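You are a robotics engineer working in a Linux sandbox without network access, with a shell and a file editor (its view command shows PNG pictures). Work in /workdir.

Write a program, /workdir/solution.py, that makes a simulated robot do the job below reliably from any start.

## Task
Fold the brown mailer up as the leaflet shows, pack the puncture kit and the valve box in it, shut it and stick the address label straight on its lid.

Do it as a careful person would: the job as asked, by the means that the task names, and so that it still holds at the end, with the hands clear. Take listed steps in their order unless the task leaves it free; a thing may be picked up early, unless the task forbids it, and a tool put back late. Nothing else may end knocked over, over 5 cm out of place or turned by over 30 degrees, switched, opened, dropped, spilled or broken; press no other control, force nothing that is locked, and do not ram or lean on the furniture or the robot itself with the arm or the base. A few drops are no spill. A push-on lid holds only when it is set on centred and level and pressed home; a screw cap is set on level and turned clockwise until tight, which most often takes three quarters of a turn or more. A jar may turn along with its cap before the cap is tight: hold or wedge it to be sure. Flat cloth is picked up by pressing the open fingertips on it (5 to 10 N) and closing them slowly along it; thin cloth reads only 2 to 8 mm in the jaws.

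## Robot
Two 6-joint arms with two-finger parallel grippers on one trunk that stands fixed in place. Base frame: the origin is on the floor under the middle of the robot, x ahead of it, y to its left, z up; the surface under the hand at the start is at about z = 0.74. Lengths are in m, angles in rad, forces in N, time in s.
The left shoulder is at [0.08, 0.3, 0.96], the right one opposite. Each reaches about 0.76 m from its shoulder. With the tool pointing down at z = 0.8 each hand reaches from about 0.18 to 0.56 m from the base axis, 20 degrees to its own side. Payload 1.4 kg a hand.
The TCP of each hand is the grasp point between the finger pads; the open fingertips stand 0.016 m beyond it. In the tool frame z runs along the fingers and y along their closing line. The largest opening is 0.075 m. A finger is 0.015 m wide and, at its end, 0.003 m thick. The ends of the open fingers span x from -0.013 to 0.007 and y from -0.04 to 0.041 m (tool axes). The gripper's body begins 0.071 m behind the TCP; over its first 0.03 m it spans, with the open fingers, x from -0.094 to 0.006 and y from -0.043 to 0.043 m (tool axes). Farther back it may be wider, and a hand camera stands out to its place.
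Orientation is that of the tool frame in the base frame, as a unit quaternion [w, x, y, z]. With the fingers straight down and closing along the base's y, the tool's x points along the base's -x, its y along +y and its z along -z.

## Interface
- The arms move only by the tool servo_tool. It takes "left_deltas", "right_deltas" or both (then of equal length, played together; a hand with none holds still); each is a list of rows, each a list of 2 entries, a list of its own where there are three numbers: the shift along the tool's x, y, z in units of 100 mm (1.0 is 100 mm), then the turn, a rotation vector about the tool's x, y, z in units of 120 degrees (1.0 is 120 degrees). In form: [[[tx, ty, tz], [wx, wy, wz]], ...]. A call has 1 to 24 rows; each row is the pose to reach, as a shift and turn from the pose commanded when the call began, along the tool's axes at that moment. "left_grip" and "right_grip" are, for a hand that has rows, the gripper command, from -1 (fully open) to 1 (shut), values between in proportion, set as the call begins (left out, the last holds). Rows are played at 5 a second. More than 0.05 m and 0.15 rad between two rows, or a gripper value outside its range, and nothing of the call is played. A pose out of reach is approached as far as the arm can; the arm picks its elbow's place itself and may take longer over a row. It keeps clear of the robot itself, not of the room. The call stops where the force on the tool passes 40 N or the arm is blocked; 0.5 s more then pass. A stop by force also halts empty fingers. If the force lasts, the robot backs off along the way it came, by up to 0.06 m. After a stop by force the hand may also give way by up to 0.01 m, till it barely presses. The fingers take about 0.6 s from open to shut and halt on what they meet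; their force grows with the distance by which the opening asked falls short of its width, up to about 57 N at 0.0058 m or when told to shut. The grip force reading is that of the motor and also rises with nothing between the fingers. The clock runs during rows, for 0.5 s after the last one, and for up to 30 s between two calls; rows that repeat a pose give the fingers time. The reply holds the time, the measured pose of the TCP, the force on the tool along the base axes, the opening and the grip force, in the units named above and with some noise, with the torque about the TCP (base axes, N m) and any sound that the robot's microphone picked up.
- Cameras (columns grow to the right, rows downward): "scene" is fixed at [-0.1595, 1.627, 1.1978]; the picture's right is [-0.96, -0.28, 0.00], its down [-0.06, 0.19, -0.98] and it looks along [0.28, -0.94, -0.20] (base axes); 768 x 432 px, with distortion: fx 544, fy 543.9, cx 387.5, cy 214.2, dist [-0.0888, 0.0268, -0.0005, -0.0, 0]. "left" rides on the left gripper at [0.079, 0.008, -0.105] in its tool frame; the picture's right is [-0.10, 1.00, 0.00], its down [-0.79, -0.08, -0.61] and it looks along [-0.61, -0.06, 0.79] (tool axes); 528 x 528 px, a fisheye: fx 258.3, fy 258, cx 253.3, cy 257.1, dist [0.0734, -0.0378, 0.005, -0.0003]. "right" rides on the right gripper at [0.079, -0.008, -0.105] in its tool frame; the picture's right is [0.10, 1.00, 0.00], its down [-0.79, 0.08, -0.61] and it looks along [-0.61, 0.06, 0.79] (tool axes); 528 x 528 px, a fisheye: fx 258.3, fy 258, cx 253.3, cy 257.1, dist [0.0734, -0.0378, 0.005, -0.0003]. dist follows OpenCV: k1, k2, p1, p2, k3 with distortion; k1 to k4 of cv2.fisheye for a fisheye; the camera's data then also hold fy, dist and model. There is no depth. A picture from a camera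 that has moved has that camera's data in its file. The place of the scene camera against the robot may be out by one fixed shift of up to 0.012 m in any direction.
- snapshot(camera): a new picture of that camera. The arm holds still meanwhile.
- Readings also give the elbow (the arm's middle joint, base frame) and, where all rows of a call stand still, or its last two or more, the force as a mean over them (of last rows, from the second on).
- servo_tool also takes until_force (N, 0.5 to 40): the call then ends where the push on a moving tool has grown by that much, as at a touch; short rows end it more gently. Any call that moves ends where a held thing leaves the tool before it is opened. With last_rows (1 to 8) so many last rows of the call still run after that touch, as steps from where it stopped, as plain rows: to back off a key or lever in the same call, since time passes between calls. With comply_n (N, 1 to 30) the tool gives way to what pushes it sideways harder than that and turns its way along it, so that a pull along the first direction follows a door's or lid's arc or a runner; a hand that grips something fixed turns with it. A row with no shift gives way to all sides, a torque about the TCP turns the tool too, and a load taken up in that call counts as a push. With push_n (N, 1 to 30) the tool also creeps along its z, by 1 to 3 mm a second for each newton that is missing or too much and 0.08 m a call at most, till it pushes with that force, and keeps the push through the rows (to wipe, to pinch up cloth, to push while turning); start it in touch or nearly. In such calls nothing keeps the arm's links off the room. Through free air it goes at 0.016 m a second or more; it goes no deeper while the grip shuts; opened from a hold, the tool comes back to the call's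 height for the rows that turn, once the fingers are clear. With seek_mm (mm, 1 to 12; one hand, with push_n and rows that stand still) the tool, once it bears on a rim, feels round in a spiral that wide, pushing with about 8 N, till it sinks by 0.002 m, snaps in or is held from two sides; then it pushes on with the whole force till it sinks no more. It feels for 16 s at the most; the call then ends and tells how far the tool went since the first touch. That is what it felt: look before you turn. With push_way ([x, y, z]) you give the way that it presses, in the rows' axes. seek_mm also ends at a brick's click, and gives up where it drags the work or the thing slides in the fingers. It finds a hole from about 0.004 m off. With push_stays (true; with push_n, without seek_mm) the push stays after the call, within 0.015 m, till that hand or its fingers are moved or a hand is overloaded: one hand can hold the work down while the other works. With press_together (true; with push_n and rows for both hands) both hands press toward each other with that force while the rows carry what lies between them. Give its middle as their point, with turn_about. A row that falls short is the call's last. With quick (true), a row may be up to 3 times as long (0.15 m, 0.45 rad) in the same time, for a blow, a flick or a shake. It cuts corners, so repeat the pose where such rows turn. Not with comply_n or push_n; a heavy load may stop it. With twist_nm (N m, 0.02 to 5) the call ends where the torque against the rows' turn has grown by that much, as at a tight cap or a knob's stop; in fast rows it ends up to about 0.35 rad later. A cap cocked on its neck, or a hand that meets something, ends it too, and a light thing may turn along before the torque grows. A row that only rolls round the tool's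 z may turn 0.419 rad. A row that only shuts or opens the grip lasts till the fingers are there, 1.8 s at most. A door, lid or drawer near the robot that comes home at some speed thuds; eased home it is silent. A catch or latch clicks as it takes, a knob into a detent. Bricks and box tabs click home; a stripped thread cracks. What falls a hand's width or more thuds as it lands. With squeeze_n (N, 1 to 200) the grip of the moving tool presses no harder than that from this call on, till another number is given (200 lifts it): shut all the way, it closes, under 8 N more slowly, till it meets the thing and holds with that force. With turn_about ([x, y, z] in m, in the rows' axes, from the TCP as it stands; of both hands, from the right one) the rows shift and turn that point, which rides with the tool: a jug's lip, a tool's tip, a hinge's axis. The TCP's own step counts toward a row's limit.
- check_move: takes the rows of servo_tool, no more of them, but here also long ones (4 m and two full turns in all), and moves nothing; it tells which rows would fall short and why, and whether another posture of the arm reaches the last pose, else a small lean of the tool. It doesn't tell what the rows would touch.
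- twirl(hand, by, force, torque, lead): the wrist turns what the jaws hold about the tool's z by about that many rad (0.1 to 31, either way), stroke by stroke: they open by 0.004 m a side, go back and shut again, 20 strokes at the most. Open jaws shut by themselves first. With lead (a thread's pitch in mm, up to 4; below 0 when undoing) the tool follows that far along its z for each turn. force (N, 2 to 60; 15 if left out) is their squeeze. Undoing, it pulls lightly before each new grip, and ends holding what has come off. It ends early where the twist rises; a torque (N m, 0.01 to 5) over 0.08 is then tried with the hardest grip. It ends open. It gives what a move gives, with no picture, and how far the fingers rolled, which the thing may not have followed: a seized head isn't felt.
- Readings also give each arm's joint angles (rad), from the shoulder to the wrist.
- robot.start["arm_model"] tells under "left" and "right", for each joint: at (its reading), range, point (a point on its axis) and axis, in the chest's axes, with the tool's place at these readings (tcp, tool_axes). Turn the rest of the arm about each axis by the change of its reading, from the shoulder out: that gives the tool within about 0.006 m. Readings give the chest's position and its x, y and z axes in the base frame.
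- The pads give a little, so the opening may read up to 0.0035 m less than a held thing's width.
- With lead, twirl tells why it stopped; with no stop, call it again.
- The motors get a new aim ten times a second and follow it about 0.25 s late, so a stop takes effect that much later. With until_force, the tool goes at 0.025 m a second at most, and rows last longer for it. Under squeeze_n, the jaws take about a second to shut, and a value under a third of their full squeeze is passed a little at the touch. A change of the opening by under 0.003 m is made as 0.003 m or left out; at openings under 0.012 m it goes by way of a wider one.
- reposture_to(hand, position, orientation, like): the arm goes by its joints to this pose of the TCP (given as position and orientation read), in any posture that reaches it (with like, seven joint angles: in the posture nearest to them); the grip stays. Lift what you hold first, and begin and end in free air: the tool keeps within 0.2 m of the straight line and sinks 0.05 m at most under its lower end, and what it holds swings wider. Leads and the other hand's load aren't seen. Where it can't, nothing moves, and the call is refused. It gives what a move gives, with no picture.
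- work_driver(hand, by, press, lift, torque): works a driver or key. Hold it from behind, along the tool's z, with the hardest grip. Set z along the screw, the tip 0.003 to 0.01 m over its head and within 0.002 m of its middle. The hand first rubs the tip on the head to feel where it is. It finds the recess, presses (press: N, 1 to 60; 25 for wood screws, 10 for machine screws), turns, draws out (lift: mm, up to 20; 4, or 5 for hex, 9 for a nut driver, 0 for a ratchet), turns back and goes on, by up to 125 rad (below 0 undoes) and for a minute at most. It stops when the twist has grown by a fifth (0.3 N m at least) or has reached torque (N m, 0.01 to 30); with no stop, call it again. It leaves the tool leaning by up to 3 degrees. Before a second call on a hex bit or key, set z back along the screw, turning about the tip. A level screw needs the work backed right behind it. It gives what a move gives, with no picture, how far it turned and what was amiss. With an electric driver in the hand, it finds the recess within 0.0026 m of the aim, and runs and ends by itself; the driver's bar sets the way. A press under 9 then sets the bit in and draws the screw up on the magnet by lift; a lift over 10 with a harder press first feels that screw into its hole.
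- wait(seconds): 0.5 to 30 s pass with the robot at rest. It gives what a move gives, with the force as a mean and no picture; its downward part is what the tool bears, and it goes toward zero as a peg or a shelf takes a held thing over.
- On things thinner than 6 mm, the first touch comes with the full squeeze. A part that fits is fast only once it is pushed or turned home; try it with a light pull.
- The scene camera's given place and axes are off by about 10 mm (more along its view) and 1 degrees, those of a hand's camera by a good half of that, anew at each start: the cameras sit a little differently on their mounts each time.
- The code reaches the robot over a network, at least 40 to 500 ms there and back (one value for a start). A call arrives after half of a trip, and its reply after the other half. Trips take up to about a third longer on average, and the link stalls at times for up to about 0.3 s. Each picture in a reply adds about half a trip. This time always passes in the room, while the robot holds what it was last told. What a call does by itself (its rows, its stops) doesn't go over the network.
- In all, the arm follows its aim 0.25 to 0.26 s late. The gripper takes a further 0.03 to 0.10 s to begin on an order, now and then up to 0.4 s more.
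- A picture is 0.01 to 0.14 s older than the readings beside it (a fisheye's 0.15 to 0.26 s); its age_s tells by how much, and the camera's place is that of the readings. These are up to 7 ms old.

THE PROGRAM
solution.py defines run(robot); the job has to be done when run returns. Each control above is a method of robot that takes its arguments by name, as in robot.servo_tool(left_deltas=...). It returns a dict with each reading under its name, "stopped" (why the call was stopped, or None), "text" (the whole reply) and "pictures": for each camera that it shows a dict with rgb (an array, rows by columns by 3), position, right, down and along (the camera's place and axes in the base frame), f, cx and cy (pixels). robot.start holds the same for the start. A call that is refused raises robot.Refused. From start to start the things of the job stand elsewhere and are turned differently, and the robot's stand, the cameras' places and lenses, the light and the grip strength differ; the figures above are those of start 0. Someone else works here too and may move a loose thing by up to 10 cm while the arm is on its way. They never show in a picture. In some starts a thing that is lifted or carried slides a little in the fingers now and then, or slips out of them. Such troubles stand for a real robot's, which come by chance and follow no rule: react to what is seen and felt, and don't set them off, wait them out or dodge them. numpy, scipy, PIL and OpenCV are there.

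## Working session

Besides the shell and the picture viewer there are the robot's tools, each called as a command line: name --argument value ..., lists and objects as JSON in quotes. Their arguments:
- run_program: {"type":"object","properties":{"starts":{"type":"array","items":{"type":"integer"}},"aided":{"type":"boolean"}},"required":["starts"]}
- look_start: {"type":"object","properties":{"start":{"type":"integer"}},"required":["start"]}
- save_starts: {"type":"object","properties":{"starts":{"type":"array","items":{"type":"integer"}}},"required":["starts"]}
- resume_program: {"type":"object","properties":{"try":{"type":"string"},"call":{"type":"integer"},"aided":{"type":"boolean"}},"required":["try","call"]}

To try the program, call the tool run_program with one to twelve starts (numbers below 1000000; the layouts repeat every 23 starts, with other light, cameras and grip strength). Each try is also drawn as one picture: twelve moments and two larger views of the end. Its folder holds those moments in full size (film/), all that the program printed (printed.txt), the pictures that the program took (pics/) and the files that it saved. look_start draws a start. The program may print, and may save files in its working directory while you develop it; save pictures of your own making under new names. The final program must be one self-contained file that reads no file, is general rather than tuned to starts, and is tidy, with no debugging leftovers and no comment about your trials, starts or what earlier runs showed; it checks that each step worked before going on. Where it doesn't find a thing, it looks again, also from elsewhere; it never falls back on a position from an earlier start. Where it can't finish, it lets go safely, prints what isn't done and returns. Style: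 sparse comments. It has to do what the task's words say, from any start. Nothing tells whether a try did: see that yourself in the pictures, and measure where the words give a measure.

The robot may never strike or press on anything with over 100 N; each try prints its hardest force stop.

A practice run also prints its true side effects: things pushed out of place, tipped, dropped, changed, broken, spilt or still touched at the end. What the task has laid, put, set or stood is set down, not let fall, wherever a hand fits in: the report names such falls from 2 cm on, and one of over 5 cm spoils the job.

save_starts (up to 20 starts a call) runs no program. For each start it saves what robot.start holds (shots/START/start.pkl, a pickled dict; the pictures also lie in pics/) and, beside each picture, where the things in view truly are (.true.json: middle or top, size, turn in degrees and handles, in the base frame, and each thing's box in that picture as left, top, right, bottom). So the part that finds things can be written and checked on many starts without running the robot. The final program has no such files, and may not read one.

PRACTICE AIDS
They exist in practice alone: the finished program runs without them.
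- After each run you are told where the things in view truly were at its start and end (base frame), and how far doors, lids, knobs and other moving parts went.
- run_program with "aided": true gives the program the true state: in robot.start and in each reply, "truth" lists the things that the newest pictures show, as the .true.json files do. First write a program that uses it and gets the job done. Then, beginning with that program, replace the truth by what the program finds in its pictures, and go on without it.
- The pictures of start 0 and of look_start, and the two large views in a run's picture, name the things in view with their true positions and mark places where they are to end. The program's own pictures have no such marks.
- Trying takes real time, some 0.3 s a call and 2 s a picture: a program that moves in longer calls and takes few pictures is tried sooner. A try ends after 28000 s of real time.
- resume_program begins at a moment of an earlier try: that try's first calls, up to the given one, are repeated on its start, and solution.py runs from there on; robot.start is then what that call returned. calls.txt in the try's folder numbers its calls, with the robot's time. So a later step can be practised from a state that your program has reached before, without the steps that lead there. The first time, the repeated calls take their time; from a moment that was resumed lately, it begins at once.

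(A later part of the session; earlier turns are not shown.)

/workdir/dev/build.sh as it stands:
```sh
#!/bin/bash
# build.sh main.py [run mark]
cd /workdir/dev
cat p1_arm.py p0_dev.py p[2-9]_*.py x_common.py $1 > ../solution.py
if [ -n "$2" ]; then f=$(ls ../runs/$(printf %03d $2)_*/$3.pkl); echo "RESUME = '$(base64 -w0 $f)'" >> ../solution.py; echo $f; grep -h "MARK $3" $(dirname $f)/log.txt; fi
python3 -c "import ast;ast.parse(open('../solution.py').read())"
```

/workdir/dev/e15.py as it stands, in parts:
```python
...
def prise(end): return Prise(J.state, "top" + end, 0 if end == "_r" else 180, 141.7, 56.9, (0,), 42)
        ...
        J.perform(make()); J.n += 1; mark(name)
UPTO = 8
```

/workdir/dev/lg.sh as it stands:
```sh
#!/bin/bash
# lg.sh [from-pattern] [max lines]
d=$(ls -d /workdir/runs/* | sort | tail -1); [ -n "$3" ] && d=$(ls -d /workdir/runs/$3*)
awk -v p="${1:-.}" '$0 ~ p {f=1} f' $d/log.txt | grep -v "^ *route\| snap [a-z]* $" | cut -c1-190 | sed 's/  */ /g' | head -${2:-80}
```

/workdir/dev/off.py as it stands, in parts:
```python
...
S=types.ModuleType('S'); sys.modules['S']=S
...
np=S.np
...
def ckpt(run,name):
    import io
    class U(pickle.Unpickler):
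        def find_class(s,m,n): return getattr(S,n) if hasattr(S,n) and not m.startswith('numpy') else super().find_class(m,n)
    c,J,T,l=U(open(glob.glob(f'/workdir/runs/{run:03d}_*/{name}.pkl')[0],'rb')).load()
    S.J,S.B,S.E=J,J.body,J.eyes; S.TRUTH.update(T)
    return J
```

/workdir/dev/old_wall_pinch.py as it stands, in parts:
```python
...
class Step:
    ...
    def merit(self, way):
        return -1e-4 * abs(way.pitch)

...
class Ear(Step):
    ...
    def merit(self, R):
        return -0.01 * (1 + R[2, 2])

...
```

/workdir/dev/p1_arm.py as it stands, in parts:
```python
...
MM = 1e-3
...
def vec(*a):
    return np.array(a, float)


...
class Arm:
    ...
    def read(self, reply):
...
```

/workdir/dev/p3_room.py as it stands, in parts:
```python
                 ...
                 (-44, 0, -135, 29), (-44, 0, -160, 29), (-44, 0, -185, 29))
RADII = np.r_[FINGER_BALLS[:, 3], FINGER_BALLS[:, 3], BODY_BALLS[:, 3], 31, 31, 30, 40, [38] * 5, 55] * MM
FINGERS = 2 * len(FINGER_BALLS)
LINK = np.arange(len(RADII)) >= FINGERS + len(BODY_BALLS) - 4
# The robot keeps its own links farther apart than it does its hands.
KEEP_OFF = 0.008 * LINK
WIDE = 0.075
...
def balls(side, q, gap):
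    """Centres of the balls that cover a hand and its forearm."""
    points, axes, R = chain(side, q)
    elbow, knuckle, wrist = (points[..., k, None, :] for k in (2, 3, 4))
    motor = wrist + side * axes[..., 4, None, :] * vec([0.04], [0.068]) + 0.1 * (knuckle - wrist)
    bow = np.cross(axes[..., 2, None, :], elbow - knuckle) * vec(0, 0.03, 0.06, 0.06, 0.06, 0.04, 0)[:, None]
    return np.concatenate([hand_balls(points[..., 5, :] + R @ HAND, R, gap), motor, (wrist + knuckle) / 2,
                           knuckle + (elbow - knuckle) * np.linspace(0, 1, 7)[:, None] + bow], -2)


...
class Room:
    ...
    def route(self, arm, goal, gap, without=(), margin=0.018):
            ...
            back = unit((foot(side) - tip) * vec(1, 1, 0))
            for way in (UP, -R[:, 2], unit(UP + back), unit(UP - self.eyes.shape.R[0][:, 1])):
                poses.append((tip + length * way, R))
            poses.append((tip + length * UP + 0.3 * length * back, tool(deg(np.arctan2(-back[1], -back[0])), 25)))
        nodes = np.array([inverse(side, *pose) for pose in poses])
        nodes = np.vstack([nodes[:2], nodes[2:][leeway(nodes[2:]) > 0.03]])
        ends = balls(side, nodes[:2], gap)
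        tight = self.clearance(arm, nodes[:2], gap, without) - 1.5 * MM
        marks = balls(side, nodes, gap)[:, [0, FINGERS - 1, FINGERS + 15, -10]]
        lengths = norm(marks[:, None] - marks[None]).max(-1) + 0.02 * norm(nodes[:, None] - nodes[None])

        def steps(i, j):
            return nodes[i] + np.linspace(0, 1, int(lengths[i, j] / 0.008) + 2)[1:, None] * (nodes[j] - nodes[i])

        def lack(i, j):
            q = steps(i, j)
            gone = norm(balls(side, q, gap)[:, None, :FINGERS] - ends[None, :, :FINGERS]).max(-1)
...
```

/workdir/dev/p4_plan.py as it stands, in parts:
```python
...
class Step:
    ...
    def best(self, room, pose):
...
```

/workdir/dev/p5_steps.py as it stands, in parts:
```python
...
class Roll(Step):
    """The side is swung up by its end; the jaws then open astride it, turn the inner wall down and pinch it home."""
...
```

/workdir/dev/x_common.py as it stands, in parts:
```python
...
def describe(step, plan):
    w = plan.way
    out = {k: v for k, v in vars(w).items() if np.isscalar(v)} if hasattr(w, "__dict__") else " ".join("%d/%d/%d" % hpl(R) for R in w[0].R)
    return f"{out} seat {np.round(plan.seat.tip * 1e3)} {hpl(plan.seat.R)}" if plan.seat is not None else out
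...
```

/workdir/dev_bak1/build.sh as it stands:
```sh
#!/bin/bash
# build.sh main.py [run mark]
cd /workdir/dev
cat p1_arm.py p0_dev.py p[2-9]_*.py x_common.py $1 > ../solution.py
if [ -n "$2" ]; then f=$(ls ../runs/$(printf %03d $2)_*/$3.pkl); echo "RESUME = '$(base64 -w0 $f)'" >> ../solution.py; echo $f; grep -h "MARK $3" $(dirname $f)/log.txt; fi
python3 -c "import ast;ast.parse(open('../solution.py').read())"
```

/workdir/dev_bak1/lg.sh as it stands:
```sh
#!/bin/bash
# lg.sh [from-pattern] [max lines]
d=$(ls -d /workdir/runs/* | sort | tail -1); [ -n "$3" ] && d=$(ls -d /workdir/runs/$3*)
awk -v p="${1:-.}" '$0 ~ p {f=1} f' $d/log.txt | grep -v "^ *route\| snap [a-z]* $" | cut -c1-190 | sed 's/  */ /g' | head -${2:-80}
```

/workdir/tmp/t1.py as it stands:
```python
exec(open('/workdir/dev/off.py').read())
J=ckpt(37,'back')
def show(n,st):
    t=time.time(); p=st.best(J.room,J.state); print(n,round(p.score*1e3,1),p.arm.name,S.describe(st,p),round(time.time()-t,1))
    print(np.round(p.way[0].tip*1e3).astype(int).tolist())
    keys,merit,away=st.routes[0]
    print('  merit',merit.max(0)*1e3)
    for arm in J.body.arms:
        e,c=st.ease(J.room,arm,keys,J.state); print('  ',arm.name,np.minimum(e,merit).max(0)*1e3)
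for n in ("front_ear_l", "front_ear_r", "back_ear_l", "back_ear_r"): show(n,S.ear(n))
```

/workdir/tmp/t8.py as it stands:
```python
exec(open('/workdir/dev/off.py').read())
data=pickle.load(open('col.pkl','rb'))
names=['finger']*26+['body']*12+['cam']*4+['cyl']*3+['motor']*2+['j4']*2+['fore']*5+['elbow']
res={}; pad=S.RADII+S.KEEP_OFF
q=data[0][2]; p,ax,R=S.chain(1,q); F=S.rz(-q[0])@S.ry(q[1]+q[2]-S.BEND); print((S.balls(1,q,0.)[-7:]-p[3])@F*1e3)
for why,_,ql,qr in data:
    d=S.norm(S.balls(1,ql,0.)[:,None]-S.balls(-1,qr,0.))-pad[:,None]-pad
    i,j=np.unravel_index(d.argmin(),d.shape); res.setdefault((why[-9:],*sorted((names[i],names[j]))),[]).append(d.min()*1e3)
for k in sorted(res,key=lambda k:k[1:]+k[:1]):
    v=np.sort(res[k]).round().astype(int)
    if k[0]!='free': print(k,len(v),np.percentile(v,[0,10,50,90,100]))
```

```bash
cd /workdir/dev; python3 - <<'E'
p='p3_room.py'; s=open(p).read()
s=s.replace("31, 31, 30, 40, [38] * 5, 55] * MM","31, 31, 30, 40, [38] * 5, 50, 30, 20] * MM")
s=s.replace("KEEP_OFF = 0.008 * LINK","KEEP_OFF = np.r_[0.009 * LINK[:-3], 0.02, 0.025, 0.03]")
s=s.replace("    elbow, knuckle, wrist = (points[..., k, None, :] for k in (2, 3, 4))","    shoulder, elbow, knuckle, wrist = (points[..., k, None, :] for k in (1, 2, 3, 4))")
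s=s.replace("np.linspace(0, 1, 7)[:, None] + bow], -2)","np.linspace(0, 1, 7)[:, None] + bow,\n                           elbow + (shoulder - elbow) * vec([0.25], [0.5])], -2)")
s=s.replace("FINGERS + 15, -10]]","FINGERS + 15, -12]]")
open(p,'w').write(s)
E
./build.sh e15.py 37 back >/dev/null; sed -i "s/+\['elbow'\]/+['elbow']+['upper']*2/" /workdir/tmp/t8.py; python3 /workdir/tmp/t8.py | grep "elbow\|upper\|fore"; python3 /workdir/tmp/t1.py
```

```text
('other arm', 'body', 'fore') 5 [-10.   -7.2   1.    9.6  12. ]
('other arm', 'elbow', 'motor') 10 [-16.  -11.5   4.5  38.3  41. ]
('other arm', 'finger', 'fore') 3 [-5.  -4.2 -1.   0.6  1. ]
('other arm', 'fore', 'j4') 1 [-5. -5. -5. -5. -5.]
('other arm', 'fore', 'motor') 62 [-33.  -19.9  -6.    4.   31. ]
('other arm', 'motor', 'upper') 5 [-25.  -22.6 -18.  -14.  -12. ]
front_ear_l 17.6 left -60/-20/-15 -60/-20/0 -60/0/15 -30/20/15 -30/20/15 -30/20/15 -30/40/0 -30/40/0 seat [41.  2.  7.] (150, 40, 0) 0.3
[[-122, -75, 15], [-123, -57, 15], [-117, -39, 16], [-104, -26, 17], [-90, -21, 20], [-72, -21, 21], [-54, -30, 21], [-42, -44, 19]]
  merit [41.  41.  41.  41.  41.  41.  41.  38.6]
   left [18.1 15.4 21.1 38.5 41.  41.  35.2 28. ]
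   right [19.6 15.6 22.6 34.4 37.4 39.3 32.8 25.6]
front_ear_r 23.8 right 30/0/30 30/0/30 30/0/30 30/0/30 30/0/30 30/0/30 30/-20/30 30/-20/15 seat [-39. -29.   5.] (0, 20, -15) 0.3
[[122, -74, 15], [123, -54, 15], [116, -39, 16], [106, -27, 17], [90, -21, 20], [72, -21, 21], [56, -28, 22], [43, -42, 20]]
  merit [41.  41.  41.  41.  41.  41.  41.  38.6]
   left [22.6 18.  14.6 15.5 19.7 25.5 21.6 21.9]
   right [31.8 37.1 38.1 41.  37.9 37.1 29.1 23.3]
back_ear_l 16.5 left -60/40/30 -60/40/30 -60/40/30 -60/20/30 -60/20/30 -60/20/30 -60/20/30 -60/20/30 seat [ 46. -24.   5.] (90, 20, 15) 0.3
[[-123, 72, 14], [-122, 52, 16], [-114, 36, 18], [-102, 26, 20], [-84, 22, 23], [-67, 24, 24], [-54, 31, 23], [-43, 43, 21]]
  merit [39. 41. 41. 41. 41. 41. 41. 41.]
   left [32.5 35.7 27.7 40.2 41.  41.  41.  37.9]
   right [11.1 12.6 22.7 36.5 41.  41.  40.6 40.6]
back_ear_r 7.3 right 30/0/30 30/0/30 30/0/30 30/0/30 30/0/30 30/0/30 30/0/30 30/0/30 seat [-44.  -5.   6.] (-60, 40, 30) 0.3
[[123, 96, 12], [127, 65, 15], [119, 41, 17], [104, 27, 20], [88, 22, 23], [70, 23, 24], [53, 32, 23], [41, 47, 20]]
  merit [39. 41. 41. 41. 41. 41. 41. 41.]
   left [ 8.   5.8  8.3  8.5 19.5 30.7 36.7 26.8]
   right [ 6.3 10.8 30.  37.  41.  41.  41.  41. ]
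```

resume_program --try "runs/037_start13" --call 116 --aided true

```text
start 13: the program ran to its end; ended at 459 s after 100 calls; force stops 0; side effects: none; picture: runs/042_start13/film.png
truly, at the start (base frame, m): brown mailer middle [0.39, -0.017, 0.741], turned -42.0 degrees; puncture kit middle [0.247, 0.293, 0.748], turned 168.0 degrees; brown mailer inside top [0.393, -0.014, 0.743], turned -42.0 degrees; valve box middle [0.396, 0.38, 0.748], turned 95.0 degrees; address label middle [0.316, -0.325, 0.815], turned -114.0 degrees; brown mailer front wall middle [0.331, -0.083, 0.741], turned to 0.0 degrees (shut 90.0, open 0.0); brown mailer right front ear middle [0.412, -0.154, 0.741], turned to -0.0 degrees (shut 90.0, open 0.0); brown mailer left front ear middle [0.252, -0.012, 0.741], turned to -0.0 degrees (shut 90.0, open 0.0); brown mailer left back ear middle [0.368, 0.12, 0.741], turned to 0.0 degrees (shut 90.0, open 0.0); brown mailer left lid wing middle [0.44, 0.177, 0.741], turned to 0.0 degrees (shut 90.0, open 0.0); brown mailer left inner wall middle [0.261, 0.097, 0.741], turned to 0.0 degrees (shut 90.0, open 0.0); brown mailer right outer wall middle [0.473, -0.091, 0.741], turned to 0.0 degrees (shut 90.0, open 0.0); brown mailer left wall top middle [0.284, 0.077, 0.741], turned to 0.0 degrees (shut 90.0, open 0.0); brown mailer left outer wall middle [0.307, 0.057, 0.741], turned to 0.0 degrees (shut 90.0, open 0.0); brown mailer right wall top middle [0.496, -0.111, 0.741], turned to 0.0 degrees (shut 90.0, open 0.0); label feeder middle [0.34, -0.335, 0.777], turned -114.0 degrees
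truly, at the end (base frame, m): brown mailer middle [0.385, -0.023, 0.741], turned -39.0 degrees; puncture kit middle [0.247, 0.293, 0.748], turned 168.0 degrees; brown mailer inside top [0.387, -0.02, 0.743], turned -39.0 degrees; valve box middle [0.396, 0.38, 0.748], turned 95.0 degrees; address label middle [0.316, -0.325, 0.815], turned -114.0 degrees; brown mailer left front ear middle [0.296, -0.008, 0.775], turned to 93.7 degrees (shut 90.0, open 0.0); brown mailer left back ear middle [0.352, 0.063, 0.776], turned to 91.1 degrees (shut 90.0, open 0.0); brown mailer left outer wall middle [0.298, 0.047, 0.742], turned to 0.0 degrees (shut 90.0, open 0.0); brown mailer front wall middle [0.341, -0.078, 0.767], turned to 71.1 degrees (shut 90.0, open 0.0); brown mailer back wall middle [0.43, 0.033, 0.767], turned to 67.4 degrees (shut 90.0, open 0.0); brown mailer left wall top middle [0.274, 0.066, 0.742], turned to 0.0 degrees (shut 90.0, open 0.0); brown mailer left inner wall middle [0.251, 0.085, 0.742], turned to -0.0 degrees (shut 90.0, open 0.0); brown mailer right front ear middle [0.417, -0.106, 0.775], turned to 96.4 degrees (shut 90.0, open 0.0); brown mailer left lid wing middle [0.38, 0.118, 0.849], turned to -0.3 degrees (shut 90.0, open 0.0); brown mailer lid middle [0.451, 0.059, 0.848], turned to -0.0 degrees (shut 90.0, open 0.0); brown mailer right back ear middle [0.475, -0.037, 0.776], turned to 91.6 degrees (shut 90.0, open 0.0)
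truly, parts that move: brown mailer front wall turns from 90 (shut) to 0 (open) degrees: 0 at the start, 0 to 92.7 on the way, 71.1 at the end; brown mailer right front ear turns from 90 (shut) to 0 (open) degrees: -0 at the start, -7.1 to 167.2 on the way, 96.4 at the end; brown mailer left front ear turns from 90 (shut) to 0 (open) degrees: -0 at the start, -7.1 to 160.7 on the way, 93.7 at the end; brown mailer left back ear turns from 90 (shut) to 0 (open) degrees: 0 at the start, -0.7 to 158.5 on the way, 91.1 at the end; brown mailer left lid wing turns from 90 (shut) to 0 (open) degrees: 0 at the start, -0.3 to 0 on the way, -0.3 at the end; brown mailer left inner wall turns from 90 (shut) to 0 (open) degrees: 0 at the start, 0 to 0 on the way, -0 at the end; brown mailer right outer wall turns from 90 (shut) to 0 (open) degrees: 0 at the start, 0 to 0 on the way, 0 at the end; brown mailer left wall top turns from 90 (shut) to 0 (open) degrees: 0 at the start, 0 to 0 on the way, 0 at the end
mark front_ear_l 142
mark front_ear_r 168
mark back_ear_l 194
mark back_ear_r 216
```

```bash
cd /workdir/dev; ./lg.sh . 200 | grep "PLAN\|=\|SYNC\|!!\|MARK" | cut -c1-150
```

```text
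PLAN front_ear_l 17.6 left -60/-20/-15 -60/-20/0 -60/0/15 -30/20/15 -30/20/15 -30/20/15 -30/40/0 -30/40/0 seat [41. 2. 7.] (150, 40, 0)
123 r [38.9 5.8 11. ] e [-2.1 3.5 4.2] F [ 1. 1. 14.] g 0.0/42 mailer=(384, -22, 741, -40, 0)
129 l [-124.4 -74. 12.5] e [-2.7 1. -2.4] F [ 2. -2. -2.] g 0.0/44 front_ear_l=-4
130 l [-124.4 -56.8 11.7] e [-1. -0.1 -3.4] F [ 3. -2. -2.] g 0.0/45 front_ear_l=16 front=86
131 l [-118.1 -40.1 14.7] e [-1.1 -0.9 -1.1] F [ 1. -2. -1.] g 0.0/44 front_ear_l=36 front=88
132 l [-110.3 -30.3 13.9] e [-6.5 -4. -3.5] F [-1. -3. -1.] g 0.0/44 w[-0.2 1.5 -1.4] front_ear_l=51 front=93
133 l [-112. -27.6 14.1] e [-22.4 -6.9 -5.5] F [-10. -2. 2.] g 0.0/45 w[-0.8 4.5 -1.9] front_ear_l=55
134 l [-49.4 -35. 33.5] e [ 23.1 -14.1 12.2] F [-3. 1. 1.] g 0.0/44 w[-2.4 -4.5 -1.3] mailer=(385, -23, 741, -39, 0) front_ear_l=150 front=75 back=79
135 l [-47.6 -35.8 24.9] e [ 6. -5.5 3.7] F [-0. -0. 2.] g 0.0/45 w[-0.4 -1.5 -0.4] front_ear_l=145
136 l [-40.9 -45.7 20.5] e [ 1.1 -1.6 1.4] F [-3. 1. 1.] g 0.0/45 front_ear_l=160
138 l [-93.5 -19.4 16.6] e [-3.9 1.2 -3. ] F [ 2. 0. -1.] g 0.0/45 front_ear_l=94
 SYNC {'front': 75, 'back': 81, 'front_ear_r': -8, 'front_ear_l': 94}
MARK front_ear_l 142
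PLAN front_ear_r 24.3 right 30/20/45 30/20/45 30/20/45 30/0/30 30/0/30 30/0/30 30/0/30 30/-20/15 seat [-40. -32. 5.] (-30, 20, -15)
155 r [122.1 -72.4 15.3] e [0.2 1.8 2.2] F [-1. -0. 2.] g 0.0/41 front_ear_r=-3
156 r [120.2 -54.6 17.1] e [-2.2 1.1 0.9] F [-1. -3. 1.] g 0.0/42 front_ear_r=16 front=80
157 r [115.7 -42.3 17.3] e [-1.3 -0.6 -1.6] F [ 0. -2. 1.] g 0.0/42 front_ear_r=35 front=85
158 r [107.8 -31.2 20.7] e [ 2.1 -1.2 -1.6] F [-2. -5. 1.] g 0.0/42 front_ear_r=56
159 r [ 89.8 -23.4 22.7] e [-0.5 0.5 -2.8] F [ 2. 2. -2.] g 0.0/42 front_ear_r=89 front=84
160 r [ 70. -23. 24.4] e [-2. 1.5 -2.8] F [ 2. 1. -1.] g 0.0/42 front_ear_r=118 front=81
161 r [ 61.9 -30. 25.4] e [ 6.2 1.6 -0.9] F [ 3. 2. -1.] g 0.0/42 front_ear_r=132 front=73
162 r [ 39.8 -47.5 21.4] e [-3.1 -2.6 -0.9] F [-1. -2. 2.] g 0.0/42 front_ear_r=167 front=71
164 r [ 91.8 -22.2 26.7] e [1.5 1.6 1.2] F [-2. -2. 1.] g 0.0/42 front_ear_r=96
 SYNC {'front': 71, 'back': 81, 'front_ear_r': 96, 'front_ear_l': 94}
MARK front_ear_r 168
PLAN back_ear_l 16.7 left -60/40/30 -60/40/30 -60/40/30 -60/40/30 -30/40/30 -30/40/30 -30/40/30 -30/40/30 seat [ 1. -24. 5.] (90, 20, 15)
180 l [-125.6 71.1 10.4] e [-2.6 -0.3 -4. ] F [-3. 2. 2.] g 0.0/44 back_ear_l=9
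181 l [-123.2 51.4 13.4] e [-1.3 0.1 -2.3] F [ 1. 3. -2.] g 0.0/44 back_ear_l=23 back=85
182 l [-113.4 36.5 16.2] e [ 0.8 0.4 -1.1] F [-1. 1. 1.] g 0.0/45 back_ear_l=45
183 l [-97.8 24.3 20.3] e [ 2.8 -1.2 0.7] F [-2. 1. -2.] g 0.0/44 back_ear_l=70 back=84
184 l [-83.1 19.4 23. ] e [ 1.5 -1.8 1.2] F [-2. 1. 1.] g 0.0/44 back_ear_l=92 back=80
185 l [-65.1 22.8 22.7] e [ 1.4 -1.3 -0.3] F [-2. -1. 1.] g 0.0/45 back_ear_l=114 back=77
186 l [-53.2 30.4 21.4] e [-0.4 -1.6 -1.1] F [-2. -1. 2.] g 0.0/44 back_ear_l=133 back=76
187 l [-44. 42.7 18.3] e [-1.3 -0.6 -2. ] F [-2. -2. 2.] g 0.0/44 back_ear_l=158 back=73
189 l [-97.2 24.1 21.8] e [ 3.4 -1.3 2.2] F [-1. -1. -2.] g 0.0/45 back_ear_l=91
 SYNC {'front': 72, 'back': 73, 'front_ear_r': 96, 'front_ear_l': 95, 'back_ear_l': 91}
MARK back_ear_l 194
PLAN back_ear_r 7.4 right 60/20/30 60/20/30 60/20/30 60/20/30 60/20/30 60/20/30 60/20/30 60/20/30 seat [-42. 5. 5.] (60, 20, 0)
203 r [125.5 102.3 11.1] e [2.5 3.7 3. ] F [ 1. 4. -0.] g 0.0/42 back_ear_r=5
204 r [125.1 71.5 10.1] e [-4.5 0.2 -3.2] F [ 2. 4. -1.] g 0.0/42 back_ear_r=28 back=83
205 r [122.1 49.9 15. ] e [-2.1 1.7 -3.3] F [ 2. 3. -1.] g 0.0/42 back_ear_r=45
206 r [105.2 30.7 21.7] e [-1.6 0.2 -1.8] F [ 4. 3. -1.] g 0.0/42 back_ear_r=68
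207 r [87.6 26.6 25.6] e [ 0.4 2.3 -1.3] F [ 4. 3. -1.] g 0.0/41 back_ear_r=88 back=79
208 r [70.7 26.6 26.7] e [ 2. 0.2 -1.3] F [ 3. 2. -1.] g 0.0/42 back_ear_r=110 back=78
209 r [50.6 37.9 26.2] e [-1.4 2.2 0.2] F [ 1. -1. 1.] g 0.0/42 back_ear_r=138 back=73
210 r [41.3 49.5 22.5] e [-0.2 0.9 1. ] F [-0. -4. 1.] g 0.0/42 back_ear_r=159 back=67 lid=0
212 r [106. 32.7 23. ] e [-0.8 2.2 -0.5] F [-2. -2. 0.] g 0.0/41 back_ear_r=92
 SYNC {'front': 72, 'back': 67, 'front_ear_r': 96, 'back_ear_r': 92, 'front_ear_l': 95, 'back_ear_l': 91}
MARK back_ear_r 216
```

```bash
cd /workdir/dev; sed -i 's/^UPTO = 8/UPTO = 10/' e15.py; ./build.sh e15.py 42 back_ear_r; cat > /workdir/tmp/t1.py <<'E'
exec(open('/workdir/dev/off.py').read())
J=ckpt(42,'back_ear_r')
def show(n,st):
    t=time.time(); p=st.best(J.room,J.state); print(n,len(st.ways),round(p.score*1e3,1),p.arm and (p.arm.name,S.describe(st,p)),round(time.time()-t,1), st.merit.max()*1e3 if len(st.ways) else 0)
for e in ("_r","_l"): show('prise'+e,S.prise(e)); show('roll'+e,S.Roll(J.state,e))
E
python3 /workdir/tmp/t1.py
```

```text
../runs/042_start13/back_ear_r.pkl
MARK back_ear_r 216
prise_r 0 -1000.0 None 0.0 0
roll_r 21 -0.5 ('right', "{'flip': 1, 'along': 0, 'pitch': 30} seat [-15.  30.   7.] (0, 40, 0)") 0.1 20.0
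prise_l 0 -1000.0 None 0.0 0
roll_l 21 -36.3 ('left', "{'flip': -1, 'along': 10, 'pitch': -10} seat [ 21. -24.   5.] (90, 20, 15)") 0.1 20.0
```

```bash
cd /workdir/dev && wc -l *.py && cat build.sh && cat p1_arm.py
```

```text
    16 an1.py
    29 an2.py
    35 an3.py
    37 an4.py
    19 an5.py
   105 base0.py
    27 e1.py
     5 e10.py
    13 e11.py
    21 e12.py
     4 e13.py
    11 e14.py
    15 e15.py
    34 e16.py
    34 e17.py
    20 e2.py
    31 e3.py
    15 e4.py
    19 e5.py
    32 e6.py
    35 e7.py
    19 e8.py
    22 fitarm.py
    53 fitcol.py
    45 geo.py
    23 lay.py
    22 meas.py
    36 off.py
   319 old_wall_pinch.py
    48 p0_dev.py
   349 p1_arm.py
   297 p2_eyes.py
   160 p3_room.py
   232 p4_plan.py
   270 p5_steps.py
   125 p6_job.py
    18 show.py
    66 vis0.py
    72 x_common.py
  2733 total
#!/bin/bash
# build.sh main.py [run mark]
cd /workdir/dev
cat p1_arm.py p0_dev.py p[2-9]_*.py x_common.py $1 > ../solution.py
if [ -n "$2" ]; then f=$(ls ../runs/$(printf %03d $2)_*/$3.pkl); echo "RESUME = '$(base64 -w0 $f)'" >> ../solution.py; echo $f; grep -h "MARK $3" $(dirname $f)/log.txt; fi
python3 -c "import ast;ast.parse(open('../solution.py').read())"
"""Fold the mailer, pack it, shut it and label it."""
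from collections import namedtuple
from functools import partial
from heapq import heappop, heappush
from itertools import product

import cv2
import numpy as np
from scipy.ndimage import map_coordinates
from scipy.sparse import coo_matrix
from scipy.sparse.csgraph import dijkstra
from scipy.spatial.transform import Rotation

MM = 1e-3
TABLE = 0.74
HANDS = ("left", "right")
UP = np.array([0.0, 0.0, 1.0])
DOWN = np.diag([-1.0, 1.0, -1.0])
SLACK = np.zeros((2, 3))


class Snag(Exception):
    """A move didn't go as planned."""


class GiveUp(Exception):
    """The job can't be finished."""


def vec(*a):
    return np.array(a, float)


def norm(v):
    return np.linalg.norm(v, axis=-1)


def unit(v):
    return v / np.maximum(norm(v), 1e-12)[..., None]


def about(k, angle):
    """Rotation matrices about axis k, for one angle or an array of them."""
    i, j = (k + 1) % 3, (k + 2) % 3
    R = np.zeros(np.shape(angle) + (3, 3))
    R[..., k, k] = 1
    R[..., i, i] = R[..., j, j] = np.cos(angle)
    R[..., j, i] = np.sin(angle)
    R[..., i, j] = -R[..., j, i]
    return R


rx, ry, rz = (partial(about, k) for k in range(3))


def apply(R, v):
    return (R @ v[..., None])[..., 0]


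def rot(w):
    return cv2.Rodrigues(np.asarray(w, float))[0]


def rotvec(R):
    return Rotation.from_matrix(R).as_rotvec()


rad, deg = np.radians, np.degrees


def wrench(force, at=(0, 0, 0)):
    """A force, and its torque about the point from which at is measured."""
    return np.array([force, np.cross(at, force)], float)


def tool(heading=0.0, pitch=0.0, lean=0.0):
    """Fingers down, the gripper's bulge toward heading; pitch swings the fingertips that way, lean to its left."""
    return rz(rad(heading)) @ rx(rad(lean)) @ ry(-rad(pitch)) @ DOWN


# ---------------------------------------------------------------- arms

UPPER, FORE, BEND, WRIST = 0.264, 0.25224, 0.24017, 0.0739
TIP = vec(0, 0, 0.016)
HAND = vec(0.044, 0, 0.1666) + TIP
LOW = vec(-2.58, -1.535, 0.035, -1.535, 0.035, -2.059)
HIGH = vec(3.02, 2.059, 3.054, 1.535, 3.106, 2.059)
STIFFNESS = vec(80, 80, 80, 14, 20, 10)
# The give beyond the motors, which the readings don't show.
FLEX = vec(1.3, 1.3, 2, 13, 15, 10) * 1e-3
FRICTION = vec(4.2, 12, 10, 6.5, 5.5, 6) * 1e-3
# Per arm: joint offsets, sag, backlash, camera shift, camera turn.
CAL_MEAN = np.r_[np.zeros(6), FLEX, 3e-3, 1e-3, 1e-3, 3e-3, 2e-3, 7e-3, np.zeros(6)]
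CAL_SD = np.r_[[0.03] * 6, 1e-5, 1e-3, 2e-3, 8e-3, 0.01, 6e-3, [2e-3] * 5, 3e-3, [3.5e-3] * 3, [7e-3] * 3]


def foot(side):
    return vec(0.06, 0.3 * side, 0.96)


def chain(side, q):
    """A point on each joint's axis, the axes, and the tool's orientation; side is 1 (left) or -1 (right)."""
    Z = rz(-side * q[..., 0])
    shoulder = foot(side) + 0.02 * Z[..., 0]
    elbow = shoulder + UPPER * (Z @ ry(q[..., 1]))[..., 2]
    knuckle = elbow + FORE * (Z @ ry(q[..., 1] + q[..., 2] - BEND))[..., 2]
    A = Z @ ry(q[..., 1] + q[..., 2] + q[..., 3])
    wrist = knuckle + WRIST * A[..., 2]
    R = A @ rx(-side * (q[..., 4] - np.pi / 2)) @ rz(-side * q[..., 5])
    points = np.stack([shoulder - 0.02 * Z[..., 0], shoulder, elbow, knuckle, wrist, wrist], -2)
    return points, np.stack([-side * Z[..., 2], Z[..., 1], Z[..., 1], Z[..., 1], -side * A[..., 0], -side * R[..., 2]], -2), R


def forward(side, q):
    """Fingertip pose for joint angles q."""
    points, _, R = chain(side, q)
    return points[..., 5, :] + R @ HAND, R


def inverse(side, tip, R):
    """Joint angles for a fingertip pose; the elbow is left straight where it is out of reach."""
    w = tip - R @ HAND - foot(side)
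    heading = np.arctan2(w[..., 1], w[..., 0])
    B = rz(-heading) @ R
    c = np.arctan2(B[..., 0, 2], B[..., 2, 2]) % (2 * np.pi)
    C = ry(-c) @ B
    r, z = norm(w[..., :2]) - 0.02 - WRIST * np.sin(c), w[..., 2] - WRIST * np.cos(c)
    e = np.arccos(np.clip((r * r + z * z - UPPER ** 2 - FORE ** 2) / (2 * UPPER * FORE), -1, 1))
    a = np.arctan2(r, z) - np.arctan2(FORE * np.sin(e), UPPER + FORE * np.cos(e))
    return np.stack([-side * heading, a, e + BEND, c - a - e - BEND,
                     np.pi / 2 - side * np.arctan2(-C[..., 1, 2], C[..., 2, 2]),
                     -side * np.arctan2(-C[..., 0, 1], C[..., 0, 0])], -1)


def leeway(q):
    """How far the joints are from their stops and the elbow from straight, in rad."""
    return np.minimum(np.minimum(q - LOW, HIGH - q).min(-1), (q[..., 2] - BEND) / 4 - 0.02)


def joint_axes(side, q):
    return chain(side, q)[:2]


def jacobian(side, q, point):
    points, axes = joint_axes(side, q)
    return np.cross(axes, point - points).T


def joint_loads(side, q, push):
    points, axes, R = chain(side, q)
    lever = (points[..., 5, :] + R @ HAND)[..., None, :] - points
    return (axes * (np.cross(lever, push[..., :1, :]) + push[..., 1:, :])).sum(-1)


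def gravity_torque(side, q):
    points, axes = joint_axes(side, q)
    tip, R = forward(side, q)
    centres = [(points[k] + points[k + 1]) / 2 for k in (1, 2, 3)] + [points[4], tip + R @ vec(-0.044, 0, -0.126)]
    torque = np.zeros(6)
    for k, (mass, centre) in enumerate(zip((1.47, 0.98, 0.47, 0.4, 0.8), centres)):
        torque[:k + 2] += 9.81 * mass * np.cross(axes, centre - points)[:k + 2, 2]
    return torque


class Arm:
    def __init__(self, name, start):
        self.name, self.side = name, 1 if name == "left" else -1
        self.cal = CAL_MEAN.copy()
        self.way = np.zeros(6)
        self.bias = np.zeros(6)
        self.lead = np.zeros(6)
        self.push, self.load = SLACK, np.zeros(6)
        self.grip, self.adrift = -1.0, False
        model, picture = start["arm_model"][name], start["pictures"][name]
        R = Rotation.from_matrix(np.array(model["tool_axes"]).T).as_matrix()
        tip = np.array(model["tcp"]) + vec(0, 0, 0.96) + R @ TIP
        self.command = tip, R
        self.q = inverse(self.side, tip, R)
        self.aim = self.command
        view = View(picture)
        self.mount = R.T @ (view.p - tip), R.T @ view.R
        self.read(start)

    def read(self, reply):
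        q = np.array(reply[self.name + "_joint angles"])[[0, 1, 3, 4, 5, 6]]
        tip, R = forward(self.side, q)
        tcp = tip - R @ TIP
        J = jacobian(self.side, q, tcp)
        q = q + J.T @ np.linalg.solve(J @ J.T + 0.02 * np.eye(3), np.array(reply[self.name + "_position"]) - tcp)
        step = q - self.q
        self.way = np.clip(self.way + np.where(np.abs(step) > 0.0015, step / 0.005, 0), -1, 1)
        self.q = q
        self.gap = reply[self.name + "_finger_gap"]
        self.force = np.array(reply[self.name + "_force"])

    def slack(self, q, way, cal=None):
        """True joint angles less those read."""
        cal = self.cal if cal is None else cal
        return cal[:6] - cal[6:12] * gravity_torque(self.side, q) - cal[12:18] * way

    @property
    def pose(self):
        return forward(self.side, self.q + self.slack(self.q, self.way) - FLEX * self.load)

    @property
    def tip(self):
        return self.pose[0]

    def reaches(self, tip, R, margin=0.1):
        return leeway(inverse(self.side, tip, R)) > margin

    def joints_for(self, tip, R):
        q = inverse(self.side, tip, R)
        if leeway(q) < -0.019:
            raise Snag(f"the {self.name} hand can't reach {np.round(tip, 3)}")
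        return q - self.slack(q, 0)

    def commands(self, poses, pushes):
        """Commanded poses that make the soft, sticky joints follow the given true poses."""
        wanted = [self.joints_for(*self.aim)] + [self.joints_for(*pose) for pose in poses]
        out = []
        for k, (pose, push) in enumerate(zip(poses, pushes), 1):
            self.lead = np.clip(self.lead + (wanted[k] - wanted[k - 1]) / 0.001, -1, 1)
            self.load = joint_loads(self.side, wanted[k], push)
            q = wanted[k] + self.lead * (0.9 * FRICTION + self.cal[12:18]) + self.bias + self.load * (1 / STIFFNESS + FLEX)
            out.append(np.clip(q, LOW + 0.004, HIGH - 0.004))
        self.aim, self.push = poses[-1], pushes[-1]
        return [forward(self.side, q) for q in out]

    def rows(self, commands):
        tip0, R0 = self.command
        tcp0 = tip0 - R0 @ TIP
        return [[list(R0.T @ (tip - R @ TIP - tcp0) / 0.1), list(rotvec(R0.T @ R) / rad(120))] for tip, R in commands]

    def shortfall(self, way):
        """The further force along way that would bring the fingertip to its aim."""
        give = ((jacobian(self.side, self.q, self.aim[0]).T @ way) ** 2 / STIFFNESS).sum()
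        return (self.aim[0] - self.tip) @ way / give

    def miss(self):
        """Joint angles still to go to the aim."""
        return self.joints_for(*self.aim) + self.cal[12:18] * self.way - self.q


def resample(tracks, speed, rest=1):
    """Equal-length tracks of (tip, R, push) waypoints, cut into rows that ease in and out."""
    spans = np.full(len(tracks[0]) - 1, 1e-3)
    for track in tracks:
        for k, (a, b) in enumerate(zip(track, track[1:])):
            spans[k] = max(spans[k], norm(b[0] - a[0]) / (speed / 5), norm(rotvec(a[1].T @ b[1])) / min(speed + 0.03, 0.11),
                           norm(b[2] - a[2]) @ vec(0.4, 5))
    marks = np.r_[0, np.cumsum(spans)]
    ramp = min(speed / 0.03, marks[-1] ** 0.5)
    count = int(np.ceil(marks[-1] + ramp))
    pace = np.minimum(1, np.minimum(np.arange(count) + 1, count - np.arange(count)) / (ramp + 1))
    along = np.r_[np.cumsum(pace) / pace.sum() * marks[-1], [marks[-1]] * rest]
    out = []
    for track in tracks:
        rows = []
        for s in along:
            k = min(np.searchsorted(marks, s, side="right") - 1, len(spans) - 1)
            t, a, b = (s - marks[k]) / spans[k], track[k], track[k + 1]
            rows.append((a[0] + t * (b[0] - a[0]), a[1] @ rot(t * rotvec(a[1].T @ b[1])), a[2] + t * (b[2] - a[2])))
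        out.append(rows)
    return out


class Body:
    """Both arms, moved in true fingertip poses."""

    def __init__(self, robot):
        self.robot = robot
        self.left, self.right = self.arms = [Arm(name, robot.start) for name in HANDS]
        self.reply, self.clicks = robot.start, 0

    def take(self, reply):
        for arm in self.arms:
            arm.read(reply)
        self.reply = reply
        self.clicks += "click" in reply["text"]

    def play(self, paths, speed=0.12, grips=None, rest=1, **options):
        """paths: arm -> waypoints (tip, R[, push]); a push is the wrench that the fingertip is to exert."""
        arms = list(paths)
        tracks = [[(*arm.aim, arm.push)] + [(w[0], w[1], w[2] if len(w) > 2 else SLACK) for w in paths[arm]]
                  for arm in arms]
        commands = {arm: arm.commands([r[:2] for r in rows], [r[2] for r in rows])
                    for arm, rows in zip(arms, resample(tracks, speed, rest))}
        for arm, grip in (grips or {}).items():
            arm.grip = float(np.clip(grip, -1, 1))
        return self.send(commands, **options)

    def send(self, commands, **options):
        count = len(next(iter(commands.values())))
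        for part in np.array_split(np.arange(count), -(-count // 24)):
            call = dict(options)
            for arm, poses in commands.items():
                call[arm.name + "_deltas"] = arm.rows([poses[k] for k in part])
                call[arm.name + "_grip"] = arm.grip
                arm.command = poses[part[-1]]
            self.take(self.robot.servo_tool(**call))
            trace(self, list(commands))  # DEV
            if self.reply["stopped"] or "out of reach" in self.reply["text"]:
                for arm in commands:
                    self.lost(arm)
                raise Snag(self.reply["stopped"] or "out of reach")

    def lost(self, arm):
        """After a call that was cut short, take the command to lie where the arm is."""
        arm.command = forward(arm.side, arm.q)
        arm.push, arm.load, arm.lead = SLACK, np.zeros(6), np.zeros(6)
        arm.aim, arm.adrift = arm.pose, True

    def resync(self, arm):
        """In free air: make the robot's commanded pose the one that is reckoned with here."""
        tip, R = arm.command = forward(arm.side, arm.q)
        self.take(self.robot.reposture_to(hand=arm.name, position=list(tip - R @ TIP), like=self.reply[arm.name + "_joint angles"],
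                                          orientation=list(np.roll(Rotation.from_matrix(R).as_quat(), 1))))
        arm.aim, arm.bias, arm.adrift = arm.pose, np.zeros(6), False

    def move(self, arm, tip, R=None, push=(0, 0, 0), grip=None, **options):
        R = arm.aim[1] if R is None else R
        return self.play({arm: [(tip, R, wrench(push))]}, grips=None if grip is None else {arm: grip}, **options)

    def shift(self, arm, by, **options):
        return self.move(arm, arm.aim[0] + by, **options)

    def settle(self, *arms, within=2.5 * MM, tries=2):
        """In free air: nudge each joint on through its friction till the fingertip is at its aim."""
        for _ in range(tries):
            commands = {}
            for arm in arms:
                if norm(arm.tip - arm.aim[0]) < within:
                    continue
                miss = arm.miss()
                moving = np.abs(miss) > 0.0012
                onward = moving & (np.sign(miss) == np.sign(arm.lead))
                arm.bias = np.clip(arm.bias + np.where(onward, 0.8, 0.4 * moving) * miss, -0.012, 0.012)
                arm.lead = np.where(moving, np.sign(miss), arm.lead)
                commands[arm] = arm.commands([arm.aim], [arm.push]) * 2
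            if not commands:
                break
            self.send(commands)

    def rebase(self, arm, cal):
        """A new calibration; the aim is renamed so that the arm stays put."""
        q = arm.joints_for(*arm.aim)
        arm.cal = cal
        arm.aim = forward(arm.side, q + arm.slack(q, 0))
```

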